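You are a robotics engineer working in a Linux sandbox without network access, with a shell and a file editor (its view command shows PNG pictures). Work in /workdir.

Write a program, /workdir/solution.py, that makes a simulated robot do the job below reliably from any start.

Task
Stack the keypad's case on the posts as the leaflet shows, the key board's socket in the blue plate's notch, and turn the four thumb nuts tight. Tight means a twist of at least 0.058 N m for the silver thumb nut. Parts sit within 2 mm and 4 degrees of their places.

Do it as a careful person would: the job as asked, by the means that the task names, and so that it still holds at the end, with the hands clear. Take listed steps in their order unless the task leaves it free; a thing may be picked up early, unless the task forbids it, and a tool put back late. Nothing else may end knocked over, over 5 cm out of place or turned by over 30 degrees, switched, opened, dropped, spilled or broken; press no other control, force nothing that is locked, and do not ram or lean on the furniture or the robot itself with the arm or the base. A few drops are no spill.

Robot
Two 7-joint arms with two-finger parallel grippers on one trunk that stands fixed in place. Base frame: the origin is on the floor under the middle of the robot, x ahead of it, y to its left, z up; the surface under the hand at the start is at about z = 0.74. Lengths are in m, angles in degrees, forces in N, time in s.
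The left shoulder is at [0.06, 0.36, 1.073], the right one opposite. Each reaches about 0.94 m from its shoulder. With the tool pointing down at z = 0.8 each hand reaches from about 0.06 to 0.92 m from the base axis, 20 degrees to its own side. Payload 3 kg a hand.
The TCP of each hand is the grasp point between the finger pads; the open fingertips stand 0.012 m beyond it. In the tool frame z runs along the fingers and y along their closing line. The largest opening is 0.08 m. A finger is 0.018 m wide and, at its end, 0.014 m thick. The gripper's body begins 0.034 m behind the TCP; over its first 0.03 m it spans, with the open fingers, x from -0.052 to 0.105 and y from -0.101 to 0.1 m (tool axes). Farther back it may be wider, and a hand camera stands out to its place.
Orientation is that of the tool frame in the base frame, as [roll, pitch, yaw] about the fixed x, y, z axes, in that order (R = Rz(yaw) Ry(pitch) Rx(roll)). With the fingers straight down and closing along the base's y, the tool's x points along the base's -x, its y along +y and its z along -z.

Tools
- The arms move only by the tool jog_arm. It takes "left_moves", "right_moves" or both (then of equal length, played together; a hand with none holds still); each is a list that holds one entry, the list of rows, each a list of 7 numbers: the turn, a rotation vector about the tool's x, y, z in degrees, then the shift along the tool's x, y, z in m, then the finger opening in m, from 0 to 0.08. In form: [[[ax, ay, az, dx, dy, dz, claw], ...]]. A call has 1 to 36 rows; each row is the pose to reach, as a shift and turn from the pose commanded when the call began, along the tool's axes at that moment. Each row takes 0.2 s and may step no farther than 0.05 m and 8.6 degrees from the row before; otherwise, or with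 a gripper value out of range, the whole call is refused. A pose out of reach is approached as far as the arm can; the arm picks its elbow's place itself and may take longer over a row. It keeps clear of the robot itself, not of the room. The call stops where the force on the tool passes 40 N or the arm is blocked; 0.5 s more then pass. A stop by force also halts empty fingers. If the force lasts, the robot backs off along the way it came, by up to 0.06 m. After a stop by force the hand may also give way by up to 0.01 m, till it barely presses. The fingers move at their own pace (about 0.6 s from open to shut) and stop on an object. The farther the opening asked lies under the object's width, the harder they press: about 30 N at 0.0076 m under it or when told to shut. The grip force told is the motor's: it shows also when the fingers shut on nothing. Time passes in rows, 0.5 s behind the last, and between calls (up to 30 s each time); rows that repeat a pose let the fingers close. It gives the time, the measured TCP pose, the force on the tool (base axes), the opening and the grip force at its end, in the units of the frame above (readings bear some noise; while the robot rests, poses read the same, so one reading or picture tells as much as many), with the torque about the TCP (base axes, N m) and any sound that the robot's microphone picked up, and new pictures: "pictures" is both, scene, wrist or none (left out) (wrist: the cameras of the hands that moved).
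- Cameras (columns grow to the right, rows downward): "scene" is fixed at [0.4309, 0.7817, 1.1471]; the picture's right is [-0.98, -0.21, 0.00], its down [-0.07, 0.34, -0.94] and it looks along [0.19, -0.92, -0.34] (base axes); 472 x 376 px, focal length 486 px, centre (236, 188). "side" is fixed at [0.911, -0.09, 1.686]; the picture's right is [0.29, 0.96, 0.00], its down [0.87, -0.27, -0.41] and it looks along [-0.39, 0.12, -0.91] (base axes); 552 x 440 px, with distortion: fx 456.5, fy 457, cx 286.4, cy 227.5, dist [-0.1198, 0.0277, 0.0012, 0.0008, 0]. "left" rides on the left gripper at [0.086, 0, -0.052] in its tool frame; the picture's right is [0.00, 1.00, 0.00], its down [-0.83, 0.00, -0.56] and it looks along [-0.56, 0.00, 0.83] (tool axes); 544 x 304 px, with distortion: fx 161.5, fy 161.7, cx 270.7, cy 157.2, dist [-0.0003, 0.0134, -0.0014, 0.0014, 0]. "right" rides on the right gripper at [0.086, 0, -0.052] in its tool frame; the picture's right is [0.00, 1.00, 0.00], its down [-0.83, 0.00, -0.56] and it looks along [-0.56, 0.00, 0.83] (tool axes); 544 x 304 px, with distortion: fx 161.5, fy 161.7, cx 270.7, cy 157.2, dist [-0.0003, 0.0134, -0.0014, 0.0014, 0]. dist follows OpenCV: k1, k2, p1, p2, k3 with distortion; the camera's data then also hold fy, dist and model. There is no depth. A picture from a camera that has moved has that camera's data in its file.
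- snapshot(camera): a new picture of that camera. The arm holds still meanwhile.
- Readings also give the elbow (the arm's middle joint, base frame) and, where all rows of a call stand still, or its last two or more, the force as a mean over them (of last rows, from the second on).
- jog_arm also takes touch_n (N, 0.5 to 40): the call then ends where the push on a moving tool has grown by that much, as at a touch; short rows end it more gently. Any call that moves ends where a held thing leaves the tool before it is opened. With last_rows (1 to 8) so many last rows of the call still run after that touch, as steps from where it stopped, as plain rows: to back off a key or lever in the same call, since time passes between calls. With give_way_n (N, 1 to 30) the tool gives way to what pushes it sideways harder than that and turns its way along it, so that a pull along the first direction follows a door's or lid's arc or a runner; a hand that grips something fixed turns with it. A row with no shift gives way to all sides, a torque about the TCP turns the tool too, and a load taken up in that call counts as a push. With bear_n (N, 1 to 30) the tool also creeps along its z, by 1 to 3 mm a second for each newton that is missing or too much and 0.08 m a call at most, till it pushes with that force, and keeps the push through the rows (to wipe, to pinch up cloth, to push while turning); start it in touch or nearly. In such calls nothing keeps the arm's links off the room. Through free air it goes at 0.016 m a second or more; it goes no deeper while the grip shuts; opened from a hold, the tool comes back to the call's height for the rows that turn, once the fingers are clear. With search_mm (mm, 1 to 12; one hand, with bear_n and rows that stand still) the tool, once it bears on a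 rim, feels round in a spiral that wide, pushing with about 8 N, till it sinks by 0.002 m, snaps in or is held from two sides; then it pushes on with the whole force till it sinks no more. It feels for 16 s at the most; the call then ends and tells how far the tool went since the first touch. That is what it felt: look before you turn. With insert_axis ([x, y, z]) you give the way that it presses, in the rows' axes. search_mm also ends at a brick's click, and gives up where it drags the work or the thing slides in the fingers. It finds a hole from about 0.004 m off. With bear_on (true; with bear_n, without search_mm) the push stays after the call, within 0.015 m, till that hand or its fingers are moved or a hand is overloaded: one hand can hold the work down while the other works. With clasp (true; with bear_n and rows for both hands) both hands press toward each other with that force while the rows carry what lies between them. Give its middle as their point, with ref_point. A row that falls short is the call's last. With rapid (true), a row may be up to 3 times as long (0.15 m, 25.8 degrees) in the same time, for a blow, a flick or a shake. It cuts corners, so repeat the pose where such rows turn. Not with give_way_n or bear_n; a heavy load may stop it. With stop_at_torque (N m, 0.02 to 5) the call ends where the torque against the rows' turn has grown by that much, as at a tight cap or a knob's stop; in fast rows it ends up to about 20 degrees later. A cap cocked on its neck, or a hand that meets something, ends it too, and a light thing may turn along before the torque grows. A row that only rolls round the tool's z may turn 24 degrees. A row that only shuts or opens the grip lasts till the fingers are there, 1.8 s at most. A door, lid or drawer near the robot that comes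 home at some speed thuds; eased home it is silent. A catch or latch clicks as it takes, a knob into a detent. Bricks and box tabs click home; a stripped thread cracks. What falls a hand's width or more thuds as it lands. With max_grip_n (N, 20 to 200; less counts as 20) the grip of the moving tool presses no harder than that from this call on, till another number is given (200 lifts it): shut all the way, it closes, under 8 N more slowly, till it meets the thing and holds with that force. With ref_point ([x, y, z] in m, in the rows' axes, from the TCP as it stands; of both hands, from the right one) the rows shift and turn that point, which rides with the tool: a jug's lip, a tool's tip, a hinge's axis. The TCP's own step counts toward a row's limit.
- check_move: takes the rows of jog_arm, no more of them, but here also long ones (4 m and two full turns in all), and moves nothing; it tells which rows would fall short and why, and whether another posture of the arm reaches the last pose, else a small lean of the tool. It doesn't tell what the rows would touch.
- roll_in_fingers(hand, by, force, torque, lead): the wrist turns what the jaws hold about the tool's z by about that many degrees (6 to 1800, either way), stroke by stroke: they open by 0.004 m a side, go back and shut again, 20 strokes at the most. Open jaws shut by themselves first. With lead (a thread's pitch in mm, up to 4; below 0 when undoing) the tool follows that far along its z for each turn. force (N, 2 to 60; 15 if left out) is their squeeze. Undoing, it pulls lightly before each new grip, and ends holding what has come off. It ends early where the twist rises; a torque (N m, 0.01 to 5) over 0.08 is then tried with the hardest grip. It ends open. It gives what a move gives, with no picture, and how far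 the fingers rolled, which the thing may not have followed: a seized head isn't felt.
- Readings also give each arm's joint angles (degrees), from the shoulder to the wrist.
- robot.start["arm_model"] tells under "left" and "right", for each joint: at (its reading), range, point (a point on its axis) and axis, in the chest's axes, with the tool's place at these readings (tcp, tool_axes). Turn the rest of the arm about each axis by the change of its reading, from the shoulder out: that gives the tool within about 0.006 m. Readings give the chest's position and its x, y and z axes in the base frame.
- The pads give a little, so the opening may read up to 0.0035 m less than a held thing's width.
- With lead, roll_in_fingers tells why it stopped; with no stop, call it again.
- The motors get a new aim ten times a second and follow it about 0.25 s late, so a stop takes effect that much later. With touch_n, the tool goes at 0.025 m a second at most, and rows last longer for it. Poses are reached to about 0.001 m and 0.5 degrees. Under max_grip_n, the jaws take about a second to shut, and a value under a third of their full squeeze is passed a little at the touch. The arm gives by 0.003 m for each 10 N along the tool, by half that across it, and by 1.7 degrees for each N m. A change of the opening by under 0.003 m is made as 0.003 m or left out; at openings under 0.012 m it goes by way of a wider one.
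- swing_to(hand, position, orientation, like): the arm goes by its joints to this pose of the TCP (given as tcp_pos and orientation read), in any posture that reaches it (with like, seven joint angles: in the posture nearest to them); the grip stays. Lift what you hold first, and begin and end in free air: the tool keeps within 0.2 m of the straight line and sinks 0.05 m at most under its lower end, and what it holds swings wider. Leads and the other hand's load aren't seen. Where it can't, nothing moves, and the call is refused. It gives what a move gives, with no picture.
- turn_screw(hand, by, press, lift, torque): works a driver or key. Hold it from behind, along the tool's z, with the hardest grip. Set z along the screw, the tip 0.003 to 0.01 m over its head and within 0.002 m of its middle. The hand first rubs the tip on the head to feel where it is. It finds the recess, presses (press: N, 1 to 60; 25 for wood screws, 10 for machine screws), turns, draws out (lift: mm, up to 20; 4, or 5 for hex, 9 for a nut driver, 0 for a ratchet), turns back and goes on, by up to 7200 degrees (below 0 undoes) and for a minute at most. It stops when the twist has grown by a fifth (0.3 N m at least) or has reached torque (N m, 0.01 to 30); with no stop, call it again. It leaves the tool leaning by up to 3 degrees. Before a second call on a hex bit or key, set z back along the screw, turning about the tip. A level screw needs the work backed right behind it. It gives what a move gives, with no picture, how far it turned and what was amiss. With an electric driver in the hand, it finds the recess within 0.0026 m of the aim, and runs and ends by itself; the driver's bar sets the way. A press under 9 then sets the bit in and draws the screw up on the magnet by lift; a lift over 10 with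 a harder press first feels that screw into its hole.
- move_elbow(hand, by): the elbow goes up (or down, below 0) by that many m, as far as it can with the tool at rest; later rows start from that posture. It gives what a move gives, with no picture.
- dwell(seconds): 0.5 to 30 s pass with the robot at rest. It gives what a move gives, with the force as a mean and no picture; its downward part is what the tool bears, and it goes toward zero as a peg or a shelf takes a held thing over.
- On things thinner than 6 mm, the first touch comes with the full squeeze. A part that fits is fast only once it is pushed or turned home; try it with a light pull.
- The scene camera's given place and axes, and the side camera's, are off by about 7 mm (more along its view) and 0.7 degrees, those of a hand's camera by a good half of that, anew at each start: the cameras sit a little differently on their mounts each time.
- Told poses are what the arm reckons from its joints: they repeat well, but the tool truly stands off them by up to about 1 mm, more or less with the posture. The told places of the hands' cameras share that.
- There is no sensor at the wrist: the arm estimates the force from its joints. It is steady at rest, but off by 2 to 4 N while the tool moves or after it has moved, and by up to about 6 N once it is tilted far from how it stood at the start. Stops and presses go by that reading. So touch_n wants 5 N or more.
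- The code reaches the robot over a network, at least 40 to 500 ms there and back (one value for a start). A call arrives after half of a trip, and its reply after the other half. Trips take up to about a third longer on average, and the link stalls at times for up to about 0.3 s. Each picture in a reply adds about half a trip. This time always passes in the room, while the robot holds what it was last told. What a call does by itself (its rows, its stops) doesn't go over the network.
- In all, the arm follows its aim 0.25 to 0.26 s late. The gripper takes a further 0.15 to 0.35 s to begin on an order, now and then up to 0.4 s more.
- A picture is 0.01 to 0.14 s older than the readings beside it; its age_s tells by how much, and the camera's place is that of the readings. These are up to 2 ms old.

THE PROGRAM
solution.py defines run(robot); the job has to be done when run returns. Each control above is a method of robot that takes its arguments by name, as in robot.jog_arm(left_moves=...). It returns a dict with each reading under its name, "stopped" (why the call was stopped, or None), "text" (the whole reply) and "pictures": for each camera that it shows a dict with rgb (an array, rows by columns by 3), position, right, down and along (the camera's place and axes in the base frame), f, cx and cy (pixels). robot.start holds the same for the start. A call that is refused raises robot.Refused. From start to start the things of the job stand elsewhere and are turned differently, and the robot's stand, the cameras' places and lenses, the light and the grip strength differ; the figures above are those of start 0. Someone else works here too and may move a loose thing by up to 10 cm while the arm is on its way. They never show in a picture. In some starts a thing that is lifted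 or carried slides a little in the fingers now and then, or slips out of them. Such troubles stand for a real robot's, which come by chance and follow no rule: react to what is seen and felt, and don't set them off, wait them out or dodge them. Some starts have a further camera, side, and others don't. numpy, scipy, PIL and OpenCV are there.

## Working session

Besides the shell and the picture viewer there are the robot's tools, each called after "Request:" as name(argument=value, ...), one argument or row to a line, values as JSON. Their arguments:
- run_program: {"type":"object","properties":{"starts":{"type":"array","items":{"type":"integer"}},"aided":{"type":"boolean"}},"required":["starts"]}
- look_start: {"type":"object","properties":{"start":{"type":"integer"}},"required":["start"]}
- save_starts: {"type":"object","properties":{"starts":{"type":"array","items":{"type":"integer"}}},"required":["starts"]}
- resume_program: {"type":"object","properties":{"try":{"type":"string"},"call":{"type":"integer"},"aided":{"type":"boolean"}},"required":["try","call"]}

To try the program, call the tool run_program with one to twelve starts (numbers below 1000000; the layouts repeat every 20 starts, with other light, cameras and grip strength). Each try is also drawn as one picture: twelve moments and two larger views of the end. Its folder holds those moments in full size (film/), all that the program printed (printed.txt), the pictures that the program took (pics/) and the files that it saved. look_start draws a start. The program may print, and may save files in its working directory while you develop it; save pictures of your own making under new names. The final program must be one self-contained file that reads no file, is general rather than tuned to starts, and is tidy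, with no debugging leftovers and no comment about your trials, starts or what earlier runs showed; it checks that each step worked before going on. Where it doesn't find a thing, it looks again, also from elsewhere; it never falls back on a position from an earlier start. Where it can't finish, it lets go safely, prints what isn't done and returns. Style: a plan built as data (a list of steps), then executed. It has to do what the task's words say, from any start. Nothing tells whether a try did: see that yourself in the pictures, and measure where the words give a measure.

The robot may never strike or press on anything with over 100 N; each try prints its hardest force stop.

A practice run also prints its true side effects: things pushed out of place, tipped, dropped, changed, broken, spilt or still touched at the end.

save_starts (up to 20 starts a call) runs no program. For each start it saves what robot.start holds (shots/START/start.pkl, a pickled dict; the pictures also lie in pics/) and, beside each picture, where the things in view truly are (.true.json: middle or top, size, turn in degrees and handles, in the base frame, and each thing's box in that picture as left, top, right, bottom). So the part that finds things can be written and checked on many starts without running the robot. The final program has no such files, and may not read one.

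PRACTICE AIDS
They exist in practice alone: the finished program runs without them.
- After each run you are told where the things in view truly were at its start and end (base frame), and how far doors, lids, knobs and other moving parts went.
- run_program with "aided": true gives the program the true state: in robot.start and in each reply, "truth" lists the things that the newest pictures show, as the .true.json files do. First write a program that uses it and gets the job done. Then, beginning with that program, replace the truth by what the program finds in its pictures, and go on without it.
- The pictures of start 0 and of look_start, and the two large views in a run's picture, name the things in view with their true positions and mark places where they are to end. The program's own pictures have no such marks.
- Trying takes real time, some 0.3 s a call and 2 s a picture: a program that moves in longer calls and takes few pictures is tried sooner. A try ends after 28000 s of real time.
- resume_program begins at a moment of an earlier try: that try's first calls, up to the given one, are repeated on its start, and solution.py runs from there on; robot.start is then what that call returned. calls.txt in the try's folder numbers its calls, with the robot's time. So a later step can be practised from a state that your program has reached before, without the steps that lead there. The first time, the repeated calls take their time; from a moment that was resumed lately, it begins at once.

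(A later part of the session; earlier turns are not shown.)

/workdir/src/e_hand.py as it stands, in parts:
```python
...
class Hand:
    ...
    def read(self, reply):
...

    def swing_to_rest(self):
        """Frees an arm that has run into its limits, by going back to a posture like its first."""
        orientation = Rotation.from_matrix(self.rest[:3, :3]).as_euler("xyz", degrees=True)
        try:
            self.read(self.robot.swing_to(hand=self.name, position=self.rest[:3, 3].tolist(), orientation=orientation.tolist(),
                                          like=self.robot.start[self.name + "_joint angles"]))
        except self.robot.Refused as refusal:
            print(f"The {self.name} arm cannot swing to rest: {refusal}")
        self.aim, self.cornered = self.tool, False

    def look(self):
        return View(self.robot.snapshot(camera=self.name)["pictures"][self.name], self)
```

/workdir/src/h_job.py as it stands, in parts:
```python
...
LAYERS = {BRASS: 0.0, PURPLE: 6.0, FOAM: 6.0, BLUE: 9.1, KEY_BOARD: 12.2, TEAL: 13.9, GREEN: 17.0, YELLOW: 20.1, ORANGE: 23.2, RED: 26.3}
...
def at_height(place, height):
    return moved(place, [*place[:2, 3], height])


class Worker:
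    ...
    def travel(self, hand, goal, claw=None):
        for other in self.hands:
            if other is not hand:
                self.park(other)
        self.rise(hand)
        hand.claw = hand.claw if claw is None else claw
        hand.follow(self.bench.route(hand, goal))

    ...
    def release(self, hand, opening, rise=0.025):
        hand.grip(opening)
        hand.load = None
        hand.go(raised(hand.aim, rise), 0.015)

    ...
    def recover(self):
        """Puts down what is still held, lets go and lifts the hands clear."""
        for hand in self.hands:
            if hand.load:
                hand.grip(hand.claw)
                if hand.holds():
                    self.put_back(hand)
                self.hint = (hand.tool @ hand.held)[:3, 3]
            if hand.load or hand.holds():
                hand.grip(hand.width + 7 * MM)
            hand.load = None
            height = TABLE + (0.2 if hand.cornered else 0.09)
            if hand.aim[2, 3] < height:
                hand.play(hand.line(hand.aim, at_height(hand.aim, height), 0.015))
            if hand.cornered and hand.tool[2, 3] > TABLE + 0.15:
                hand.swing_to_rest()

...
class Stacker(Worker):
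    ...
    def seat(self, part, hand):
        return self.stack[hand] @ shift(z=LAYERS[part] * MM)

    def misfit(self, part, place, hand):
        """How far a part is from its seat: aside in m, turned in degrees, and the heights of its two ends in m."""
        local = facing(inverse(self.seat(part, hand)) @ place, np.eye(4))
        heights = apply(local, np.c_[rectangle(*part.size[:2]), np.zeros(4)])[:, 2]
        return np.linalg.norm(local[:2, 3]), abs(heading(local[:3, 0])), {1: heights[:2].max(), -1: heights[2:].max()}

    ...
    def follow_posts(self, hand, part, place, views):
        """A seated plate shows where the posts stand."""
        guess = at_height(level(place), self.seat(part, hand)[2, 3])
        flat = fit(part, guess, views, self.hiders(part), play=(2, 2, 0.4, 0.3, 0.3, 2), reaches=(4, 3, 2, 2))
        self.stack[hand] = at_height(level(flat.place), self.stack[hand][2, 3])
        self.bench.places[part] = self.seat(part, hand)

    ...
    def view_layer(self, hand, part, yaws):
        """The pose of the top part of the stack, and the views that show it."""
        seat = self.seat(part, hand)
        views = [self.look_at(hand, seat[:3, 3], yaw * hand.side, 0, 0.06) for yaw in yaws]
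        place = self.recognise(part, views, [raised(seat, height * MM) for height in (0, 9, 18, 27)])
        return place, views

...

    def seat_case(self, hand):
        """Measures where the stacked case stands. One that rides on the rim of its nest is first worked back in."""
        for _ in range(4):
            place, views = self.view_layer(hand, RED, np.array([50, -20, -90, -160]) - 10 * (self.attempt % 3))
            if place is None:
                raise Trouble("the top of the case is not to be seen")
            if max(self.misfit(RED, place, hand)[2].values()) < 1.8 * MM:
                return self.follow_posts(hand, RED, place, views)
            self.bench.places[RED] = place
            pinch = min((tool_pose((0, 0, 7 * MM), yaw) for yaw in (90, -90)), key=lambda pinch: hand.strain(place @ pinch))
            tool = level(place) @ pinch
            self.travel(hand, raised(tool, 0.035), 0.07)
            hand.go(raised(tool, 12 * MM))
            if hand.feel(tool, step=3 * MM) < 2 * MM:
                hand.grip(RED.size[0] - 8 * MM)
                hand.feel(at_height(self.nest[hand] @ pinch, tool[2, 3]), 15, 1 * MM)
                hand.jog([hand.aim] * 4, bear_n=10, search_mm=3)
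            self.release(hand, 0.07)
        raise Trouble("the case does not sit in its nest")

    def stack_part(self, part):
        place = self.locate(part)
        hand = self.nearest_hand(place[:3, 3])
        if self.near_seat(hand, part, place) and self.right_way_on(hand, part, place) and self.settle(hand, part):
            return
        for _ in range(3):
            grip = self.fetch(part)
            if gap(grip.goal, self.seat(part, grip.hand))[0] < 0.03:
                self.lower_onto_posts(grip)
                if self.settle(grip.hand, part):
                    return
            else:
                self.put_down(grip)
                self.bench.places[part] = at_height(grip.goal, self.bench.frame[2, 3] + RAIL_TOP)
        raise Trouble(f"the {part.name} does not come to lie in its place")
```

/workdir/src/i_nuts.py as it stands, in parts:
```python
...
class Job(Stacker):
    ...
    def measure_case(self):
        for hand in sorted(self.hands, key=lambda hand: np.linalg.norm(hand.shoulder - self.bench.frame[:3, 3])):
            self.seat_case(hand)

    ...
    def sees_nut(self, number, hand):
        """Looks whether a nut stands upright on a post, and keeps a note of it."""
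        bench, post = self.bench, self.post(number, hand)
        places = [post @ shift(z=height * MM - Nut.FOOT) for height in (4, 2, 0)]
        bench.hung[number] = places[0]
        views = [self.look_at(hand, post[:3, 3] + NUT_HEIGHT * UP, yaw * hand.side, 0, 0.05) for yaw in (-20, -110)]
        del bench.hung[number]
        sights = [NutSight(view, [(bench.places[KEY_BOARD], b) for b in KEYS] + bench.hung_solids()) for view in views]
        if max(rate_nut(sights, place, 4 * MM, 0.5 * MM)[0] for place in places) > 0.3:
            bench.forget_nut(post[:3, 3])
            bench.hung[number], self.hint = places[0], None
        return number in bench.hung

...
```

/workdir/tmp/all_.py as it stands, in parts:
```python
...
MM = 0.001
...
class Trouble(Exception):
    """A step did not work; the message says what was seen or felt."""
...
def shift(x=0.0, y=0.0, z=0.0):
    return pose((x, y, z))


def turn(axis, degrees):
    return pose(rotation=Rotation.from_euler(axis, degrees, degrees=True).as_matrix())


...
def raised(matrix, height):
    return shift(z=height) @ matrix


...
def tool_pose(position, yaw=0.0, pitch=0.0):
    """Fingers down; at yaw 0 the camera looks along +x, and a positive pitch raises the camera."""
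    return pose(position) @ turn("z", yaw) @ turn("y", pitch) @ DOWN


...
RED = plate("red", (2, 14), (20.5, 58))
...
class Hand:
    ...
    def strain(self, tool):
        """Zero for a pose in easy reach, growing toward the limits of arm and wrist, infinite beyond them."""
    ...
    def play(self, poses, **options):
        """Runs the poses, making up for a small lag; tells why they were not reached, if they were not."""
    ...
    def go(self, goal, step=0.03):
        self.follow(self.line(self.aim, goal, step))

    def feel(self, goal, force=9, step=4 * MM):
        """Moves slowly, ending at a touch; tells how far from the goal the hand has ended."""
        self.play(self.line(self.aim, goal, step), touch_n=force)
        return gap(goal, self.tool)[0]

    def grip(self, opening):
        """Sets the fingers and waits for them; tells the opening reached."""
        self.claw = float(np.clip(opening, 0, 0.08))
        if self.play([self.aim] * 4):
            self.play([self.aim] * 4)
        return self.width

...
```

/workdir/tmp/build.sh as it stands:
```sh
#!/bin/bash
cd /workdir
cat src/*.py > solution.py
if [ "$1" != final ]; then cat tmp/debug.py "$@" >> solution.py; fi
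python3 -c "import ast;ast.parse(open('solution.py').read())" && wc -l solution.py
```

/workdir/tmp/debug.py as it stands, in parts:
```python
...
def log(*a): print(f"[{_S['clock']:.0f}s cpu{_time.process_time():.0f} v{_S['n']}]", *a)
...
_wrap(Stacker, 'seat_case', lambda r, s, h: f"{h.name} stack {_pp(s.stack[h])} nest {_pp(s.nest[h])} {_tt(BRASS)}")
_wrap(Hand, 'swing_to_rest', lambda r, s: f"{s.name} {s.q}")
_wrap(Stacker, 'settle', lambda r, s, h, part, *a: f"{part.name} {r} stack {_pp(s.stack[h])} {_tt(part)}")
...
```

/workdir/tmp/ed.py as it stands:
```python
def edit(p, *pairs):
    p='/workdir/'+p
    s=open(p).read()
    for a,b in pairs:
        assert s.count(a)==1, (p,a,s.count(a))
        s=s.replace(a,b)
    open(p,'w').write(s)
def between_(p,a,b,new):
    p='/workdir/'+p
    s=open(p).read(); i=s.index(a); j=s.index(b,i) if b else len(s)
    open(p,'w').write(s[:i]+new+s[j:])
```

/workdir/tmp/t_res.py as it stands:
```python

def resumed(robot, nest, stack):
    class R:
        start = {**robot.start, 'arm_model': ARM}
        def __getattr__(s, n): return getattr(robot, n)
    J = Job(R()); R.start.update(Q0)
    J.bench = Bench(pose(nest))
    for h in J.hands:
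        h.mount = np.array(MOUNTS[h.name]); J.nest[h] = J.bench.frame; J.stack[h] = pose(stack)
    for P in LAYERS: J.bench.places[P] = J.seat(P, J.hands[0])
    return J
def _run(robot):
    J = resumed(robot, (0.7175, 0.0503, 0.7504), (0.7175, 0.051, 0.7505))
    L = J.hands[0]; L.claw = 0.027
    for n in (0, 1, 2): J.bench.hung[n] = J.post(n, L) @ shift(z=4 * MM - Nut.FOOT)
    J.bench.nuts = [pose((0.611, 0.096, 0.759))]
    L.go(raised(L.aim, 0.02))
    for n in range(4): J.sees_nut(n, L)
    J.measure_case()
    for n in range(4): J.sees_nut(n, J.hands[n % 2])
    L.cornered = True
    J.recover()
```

```bash
cd /workdir && cut -c1-220 runs/033_start91/log.txt; cat runs/033_start91/calls.txt | tail -112 | awk '{printf "%s %s;", $2, substr($4,1,4)}'
```

```text
[1351s cpu1 v2] rate_nut 0.54 [736.5 103.  792.5] true t0 err [-0.5  1.   2.3]
[1351s cpu1 v2] rate_nut 0.63 [736.5 102.5 790.5] true t0 err [-0.5  0.5  0.3]
[1351s cpu1 v2] rate_nut 0.39 [738.  102.  788.5] true t0 err [ 1.   0.  -1.7]
[1351s cpu1 v2] sees_nut True
[1360s cpu1 v4] rate_nut 0.39 [740.5   5.  792.5] true t0 err [-0.5  1.   2.3]
[1360s cpu1 v4] rate_nut 0.59 [740.5   4.5 790.5] true t0 err [-0.5  0.5  0.3]
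[1360s cpu1 v4] rate_nut 0.44 [741.    3.5 788.5] true t0 err [ 0.  -0.5 -1.7]
[1360s cpu1 v4] sees_nut True
[1368s cpu1 v6] rate_nut 0.47 [697.5  99.5 792.5] true t0 err [ 0.5 -0.5 -1.7]
[1368s cpu1 v6] rate_nut 0.33 [699.5  99.5 790.5] true t0 err [ 2.5 -0.5 -3.7]
[1368s cpu1 v6] rate_nut 0.29 [695.   96.  788.5] true t0 err [-2.  -4.  -5.7]
[1368s cpu1 v6] sees_nut True
[1377s cpu1 v8] rate_nut -0.08 [694.    6.  792.5] true t0 err [-47.    2.    2.3]
[1377s cpu1 v8] rate_nut -0.06 [695.    6.  790.5] true t0 err [-46.    2.    0.3]
[1377s cpu1 v8] rate_nut -0.06 [694.    6.  788.5] true t0 err [-47.    2.   -1.7]
[1377s cpu1 v8] sees_nut False
[1384s cpu1 v9] elbow left [32.8, 48.3, -9.8, 81.4, 9.3, 51.1, 70.4] [0.312, 0.2151, 1.222] None
[1397s cpu2 v12] recognise red plate [718.4   52.68 779.73] yaw 2.1 tilt 1.0 true [719.  53. 780.] 2.0 1
[1407s cpu2 v12] feel short 2.9 z 787.8 F [-0.2  3.7  2.7]
[1421s cpu2 v12]   stopped: stopped in row 4 (left hand): it sank and bears again, or is held from two sides; the commanded pose is now the measured one
[1440s cpu2 v16] recognise red plate [716.86  47.18 777.94] yaw -0.2 tilt 2.3 true [717.  47. 779.] 0.0 2
[1440s cpu2 v16] elbow left [8.9, 50.5, 21.5, 80.6, -20.6, 53.1, -124.2] [0.345, 0.2851, 1.215] None
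[1452s cpu2 v16] feel short 2.2 z 785.5 F [ 0.3 -4.6  0.6]
[1492s cpu3 v20] recognise red plate [717.45  47.86 778.  ] yaw -0.7 tilt 2.2 true [718.  48. 779.] -1.0 2
[1503s cpu3 v20] feel short 1.2 z 785.1 F [ 1.3 -5.1  0.7]
[1519s cpu3 v20]   stopped: stopped in row 4 (left hand): it sank and bears again, or is held from two sides; the commanded pose is now the measured one
[1539s cpu3 v24] recognise red plate [717.64  50.86 776.06] yaw 0.7 tilt 1.0 true [718.  51. 777.] 1.0 1
[1539s cpu3 v24] seat_case left stack [717.59  50.85 750.5 ] yaw 0.7 tilt 0.0 nest [717.5  50.3 750.4] yaw 0.0 tilt 0.0 true [718.  51. 767.] 1.0 0
[1559s cpu4 v28] recognise red plate [717.86  50.51 775.59] yaw 1.0 tilt 1.0 true [718.  51. 777.] 1.0 1
[1559s cpu4 v28] seat_case right stack [717.82  50.49 750.5 ] yaw 1.0 tilt 0.0 nest [717.5  50.3 750.4] yaw 0.0 tilt 0.0 true [718.  51. 767.] 1.0 0
[1559s cpu4 v28] elbow right [21.7, 60.6, 17.5, 60.4, -17.1, 61.3, -121.4] [0.3431, -0.221, 1.1599] None
[1574s cpu4 v30] rate_nut 0.29 [737.98 104.1  792.5 ] true t0 err [0.98 4.1  5.3 ]
[1574s cpu4 v30] rate_nut 0.32 [737.48 102.1  790.5 ] true t0 err [0.48 2.1  3.3 ]
[1574s cpu4 v30] rate_nut 0.55 [736.48 100.6  788.5 ] true t0 err [-0.52  0.6   1.3 ]
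[1574s cpu4 v30] sees_nut True
[1574s cpu4 v30] elbow left [10.3, 47.8, 13.7, 82.2, -12.8, 51.5, -82.3] [0.34, 0.2889, 1.226] None
[1588s cpu4 v32] rate_nut 0.27 [740.19  -2.15 792.5 ] true t0 err [ 1.19 -4.15  5.3 ]
[1588s cpu4 v32] rate_nut 0.30 [739.69  -1.15 790.5 ] true t0 err [ 0.69 -3.15  3.3 ]
[1588s cpu4 v32] rate_nut 0.43 [737.69   0.85 788.5 ] true t0 err [-1.31 -1.15  1.3 ]
[1588s cpu4 v32] sees_nut True
[1601s cpu5 v34] rate_nut 0.66 [696.98 100.1  792.5 ] true t0 err [-0.02  1.1   1.3 ]
[1601s cpu5 v34] rate_nut 0.63 [697.48  99.1  790.5 ] true t0 err [ 0.48  0.1  -0.7 ]
[1601s cpu5 v34] rate_nut 0.37 [698.98  98.6  788.5 ] true t0 err [ 1.98 -0.4  -2.7 ]
[1601s cpu5 v34] sees_nut True
[1614s cpu5 v36] rate_nut 0.00 [702.69   5.14 792.5 ] true t0 err [-36.31   3.14   5.3 ]
[1614s cpu5 v36] rate_nut 0.02 [702.69   5.14 790.5 ] true t0 err [-36.31   3.14   3.3 ]
[1614s cpu5 v36] rate_nut 0.02 [702.19  -2.36 788.5 ] true t0 err [-36.81  -4.36   1.3 ]
[1614s cpu5 v36] sees_nut False
[1618s cpu5 v36] swing_to_rest left [60.5, -77.6, -68.5, 148.2, -65.1, 90.4, -58.6]
1342.6 jog_;1344.0 jog_;1347.1 jog_;1347.5 snap;1351.4 jog_;1351.8 snap;1355.7 jog_;1356.0 snap;1359.9 jog_;1360.3 snap;1364.2 jog_;1364.6 snap;1368.5 jog_;1368.9 snap;1372.9 jog_;1373.3 snap;1377.2 jog_;1377.5 snap;1383.0 jog_;1384.1 jog_;1384.5 snap;1386.3 move;1389.4 jog_;1389.8 snap;1393.2 jog_;1393.5 snap;1396.8 jog_;1397.1 snap;1400.5 jog_;1401.8 jog_;1403.6 jog_;1405.5 jog_;1407.0 jog_;1420.7 jog_;1422.8 jog_;1424.3 jog_;1429.2 jog_;1429.6 snap;1432.9 jog_;1433.3 snap;1436.6 jog_;1437.0 snap;1440.2 jog_;1440.6 snap;1442.2 move;1445.3 jog_;1446.6 jog_;1448.3 jog_;1450.4 jog_;1452.1 jog_;1469.6 jog_;1471.9 jog_;1473.4 jog_;1474.9 jog_;1476.2 jog_;1481.1 jog_;1481.5 snap;1484.8 jog_;1485.1 snap;1488.5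 jog_;1488.9 snap;1492.3 jog_;1492.6 snap;1496.0 jog_;1497.2 jog_;1499.1 jog_;1501.2 jog_;1502.7 jog_;1518.6 jog_;1520.5 jog_;1522.0 jog_;1523.3 jog_;1528.3 jog_;1528.7 snap;1532.0 jog_;1532.3 snap;1535.7 jog_;1536.1 snap;1539.4 jog_;1539.7 snap;1544.1 jog_;1548.6 jog_;1548.9 snap;1551.7 jog_;1552.0 snap;1555.4 jog_;1555.8 snap;1559.0 jog_;1559.4 snap;1561.1 move;1565.6 jog_;1569.3 jog_;1569.7 snap;1573.6 jog_;1573.9 snap;1575.8 move;1579.6 jog_;1583.8 jog_;1584.1 snap;1588.0 jog_;1588.4 snap;1592.8 jog_;1596.6 jog_;1597.0 snap;1600.8 jog_;1601.2 snap;1605.2 jog_;1609.5 jog_;1609.9 snap;1613.7 jog_;1614.1 snap;1618.2 swin;
```

```bash
cd /workdir/tmp && python3 - <<'E'
from ed import *
between_('src/h_job.py','    def seat_case(self','    def stack_part(self','''    def lower_into_nest(self, hand, place):
        """Takes the case by its top plates, sets it straight over the nest and wiggles it in."""
        pinch = min((tool_pose((0, 0, 7 * MM), yaw) for yaw in (90, -90)), key=lambda pinch: hand.strain(place @ pinch))
        tool, home = place @ pinch, raised(self.nest[hand], LAYERS[RED] * MM) @ pinch
        self.travel(hand, raised(tool, 0.035), 0.07)
        hand.go(raised(tool, 12 * MM))
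        if hand.feel(tool, step=3 * MM) < 2 * MM:
            hand.grip(RED.size[0] - 8 * MM)
            for goal in (at_height(tool, home[2, 3] + 7 * MM), raised(home, 7 * MM)):
                hand.go(goal, 1.5 * MM)
            if hand.feel(home, step=1.5 * MM) > 1.5 * MM:
                ring = [home @ shift(np.cos(turned) * MM, np.sin(turned) * MM, -1 * MM) for turned in np.radians(range(0, 720, 45))]
                hand.play(ring + [home], touch_n=20)
        self.release(hand, 0.07)

    def seat_case(self, hand):
        """Measures where the stacked case stands. One that rides on the rim of its nest is first put back in."""
        for _ in range(4):
            place, views = self.view_layer(hand, RED, np.array([50, -20, -90, -160]) - 10 * (self.attempt % 3))
            if place is None:
                raise Trouble("the top of the case is not to be seen")
            if max(self.misfit(RED, place, hand)[2].values()) < 1.8 * MM:
                return self.follow_posts(hand, RED, place, views)
            self.bench.places[RED] = place
            self.lower_into_nest(hand, place)
        raise Trouble("the case does not sit in its nest")

''')
edit('src/i_nuts.py',('for place in places) > 0.3:','for place in places) > 0.25:'))
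edit('tmp/t_res.py',('''    for n in range(4): J.sees_nut(n, L)
    J.measure_case()
    for n in range(4): J.sees_nut(n, J.hands[n % 2])
    L.cornered = True
    J.recover()
''','''    J.seat_case(L)
    # shove it onto a rim again, a few times
    for dx, dy, yaw in ((3, 0, 0), (0, -4, 0), (-1.5, 2, -2)):
        place = J.seat(RED, L); pinch = tool_pose((0, 0, 7 * MM), -90); tool = place @ pinch
        J.travel(L, raised(tool, 0.035), 0.07); L.go(tool, 0.01); L.grip(0.046)
        L.go(raised(tool, 7 * MM), 2 * MM); T = raised(place @ shift(dx * MM, dy * MM) @ turn('z', yaw) @ pinch, 7 * MM); L.go(T, 2 * MM); L.go(raised(T, -3 * MM)); J.release(L, 0.07)
        log('SHOVED', dx, dy, yaw)
        J.seat_case(L)
'''))
E
cd .. && tmp/build.sh tmp/res_state.py tmp/t_res.py
```

```text
1763 solution.py
```

Request:
resume_program(
  try="025_start91",
  call=481,
  aided=true,
)

```text
start 91: the program ran to its end; ended at 1642 s after 150 calls; force stops 0; side effects: none; picture: runs/034_start91/film.png
truly, at the start (base frame, m): purple case plate middle [0.718, 0.281, 0.758], turned -90.0 degrees; blue case plate middle [0.802, -0.181, 0.758], turned -90.0 degrees; white key board middle [0.802, 0.139, 0.768], turned -90.0 degrees; teal case plate middle [0.634, -0.181, 0.758], turned -90.0 degrees; green case plate middle [0.802, 0.281, 0.758], turned -90.0 degrees; yellow case plate middle [0.802, -0.039, 0.758], turned -90.0 degrees; orange case plate middle [0.634, 0.281, 0.758], turned -90.0 degrees; red case plate middle [0.718, -0.181, 0.758], turned -90.0 degrees; grey foam pad middle [0.634, 0.154, 0.758], turned -90.0 degrees; silver thumb nut middle [0.675, 0.137, 0.756], turned -47.0 degrees; silver thumb nut middle [0.634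, 0.022, 0.756], turned -90.0 degrees; silver thumb nut middle [0.611, 0.096, 0.756], turned -179.0 degrees; silver thumb nut middle [0.664, -0.07, 0.756], turned 24.0 degrees; brass bottom plate middle [0.718, 0.05, 0.767], turned -90.0 degrees; black kit board middle [0.718, 0.05, 0.749], turned -90.0 degrees
truly, at the end (base frame, m): purple case plate middle [0.718, 0.05, 0.758], turned -90.0 degrees; blue case plate middle [0.718, 0.05, 0.761], turned -90.0 degrees; white key board middle [0.718, 0.05, 0.772], turned -90.0 degrees; teal case plate middle [0.718, 0.05, 0.765], turned -90.0 degrees; green case plate middle [0.718, 0.051, 0.768], turned -90.0 degrees; yellow case plate middle [0.718, 0.05, 0.771], turned -90.0 degrees; orange case plate middle [0.718, 0.051, 0.774], turned -90.0 degrees; red case plate middle [0.718, 0.051, 0.777], turned -90.0 degrees; silver thumb nut middle [0.738, 0.1, 0.785], turned -105.0 degrees; silver thumb nut middle [0.698, 0.1, 0.789], turned -29.0 degrees; silver thumb nut middle [0.611, 0.096, 0.756], turned -179.0 degrees; silver thumb nut middle [0.738, 0.002, 0.785], turned -127.0 degrees; brass bottom plate middle [0.718, 0.051, 0.767], turned -90.0 degrees; black kit board middle [0.718, 0.05, 0.749], turned -90.0 degrees; leaflet middle [0.96, 0.156, 0.873], turned -90.0 degrees
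```

```bash
cd /workdir && cut -c1-200 runs/034_start91/log.txt | grep -v elbow
```

```text
[1362s cpu1 v4] recognise red plate [718.48  52.68 779.66] yaw 2.2 tilt 0.8 true [719.  53. 780.] 2.0 1
[1377s cpu1 v4] feel short 1.5 z 785.1 F [-1.4 -0.4 -3.4]
[1398s cpu1 v8] recognise red plate [717.84  50.15 775.97] yaw -0.4 tilt 0.9 true [718.  50. 777.] 0.0 1
[1398s cpu1 v8] seat_case left stack [717.81  50.15 750.5 ] yaw -0.4 tilt 0.0 nest [717.5  50.3 750.4] yaw 0.0 tilt 0.0 true [718.  50. 767.] 0.0 0
[1414s cpu1 v8] SHOVED 3 0 0
[1430s cpu2 v12] recognise red plate [719.2   50.19 778.04] yaw -0.5 tilt 2.9 true [719.  50. 779.] 0.0 3
[1444s cpu2 v12] feel short 3.1 z 786.8 F [-1.5  0.   0.8]
[1470s cpu2 v16] recognise red plate [717.28  49.86 777.91] yaw -0.1 tilt 2.2 true [718.  50. 779.] 0.0 2
[1506s cpu3 v20] recognise red plate [717.8   50.27 776.04] yaw -0.2 tilt 0.9 true [718.  50. 777.] 0.0 1
[1506s cpu3 v20] seat_case left stack [717.77  50.28 750.5 ] yaw -0.2 tilt 0.0 nest [717.5  50.3 750.4] yaw 0.0 tilt 0.0 true [718.  50. 767.] 0.0 0
[1523s cpu3 v20] SHOVED 0 -4 0
[1539s cpu3 v24] recognise red plate [717.66  47.67 778.06] yaw -0.5 tilt 2.2 true [718.  48. 779.] 0.0 2
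[1574s cpu4 v28] recognise red plate [717.32  50.32 776.11] yaw -0.4 tilt 0.9 true [718.  50. 777.] 0.0 1
[1574s cpu4 v28] seat_case left stack [717.28  50.34 750.5 ] yaw -0.4 tilt 0.0 nest [717.5  50.3 750.4] yaw 0.0 tilt 0.0 true [718.  50. 767.] 0.0 0
[1590s cpu4 v28] SHOVED -1.5 2 -2
[1607s cpu4 v32] recognise red plate [716.3   50.56 778.03] yaw -1.4 tilt 4.6 true [717.  50. 779.] -1.0 5
[1642s cpu5 v36] recognise red plate [717.44  50.78 776.08] yaw 0.1 tilt 1.1 true [718.  51. 777.] 0.0 1
[1642s cpu5 v36] seat_case left stack [717.39  50.76 750.5 ] yaw 0.1 tilt 0.0 nest [717.5  50.3 750.4] yaw 0.0 tilt 0.0 true [718.  51. 767.] 0.0 0
```

```bash
cd /workdir/tmp && python3 - <<'E'
from ed import *
between_('src/e_hand.py','    def swing_to_rest(self','    def look(self','''    def swing_back(self):
        """Frees an arm that has run into its limits, by going back to the posture that it began in."""
        position, orientation, joints = (self.robot.start[f"{self.name}_{key}"] for key in ("tcp_pos", "orientation", "joint angles"))
        try:
            self.read(self.robot.swing_to(hand=self.name, position=position, orientation=orientation, like=joints))
        except self.robot.Refused as refusal:
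            print(f"The {self.name} arm cannot swing back: {refusal}")
        self.aim, self.cornered = self.tool, False

''')
edit('src/h_job.py',('hand.swing_to_rest()','hand.swing_back()'))
edit('tmp/debug.py',("'swing_to_rest'","'swing_back'"))
E
cd .. && tmp/build.sh
```

```text
1734 solution.py
```

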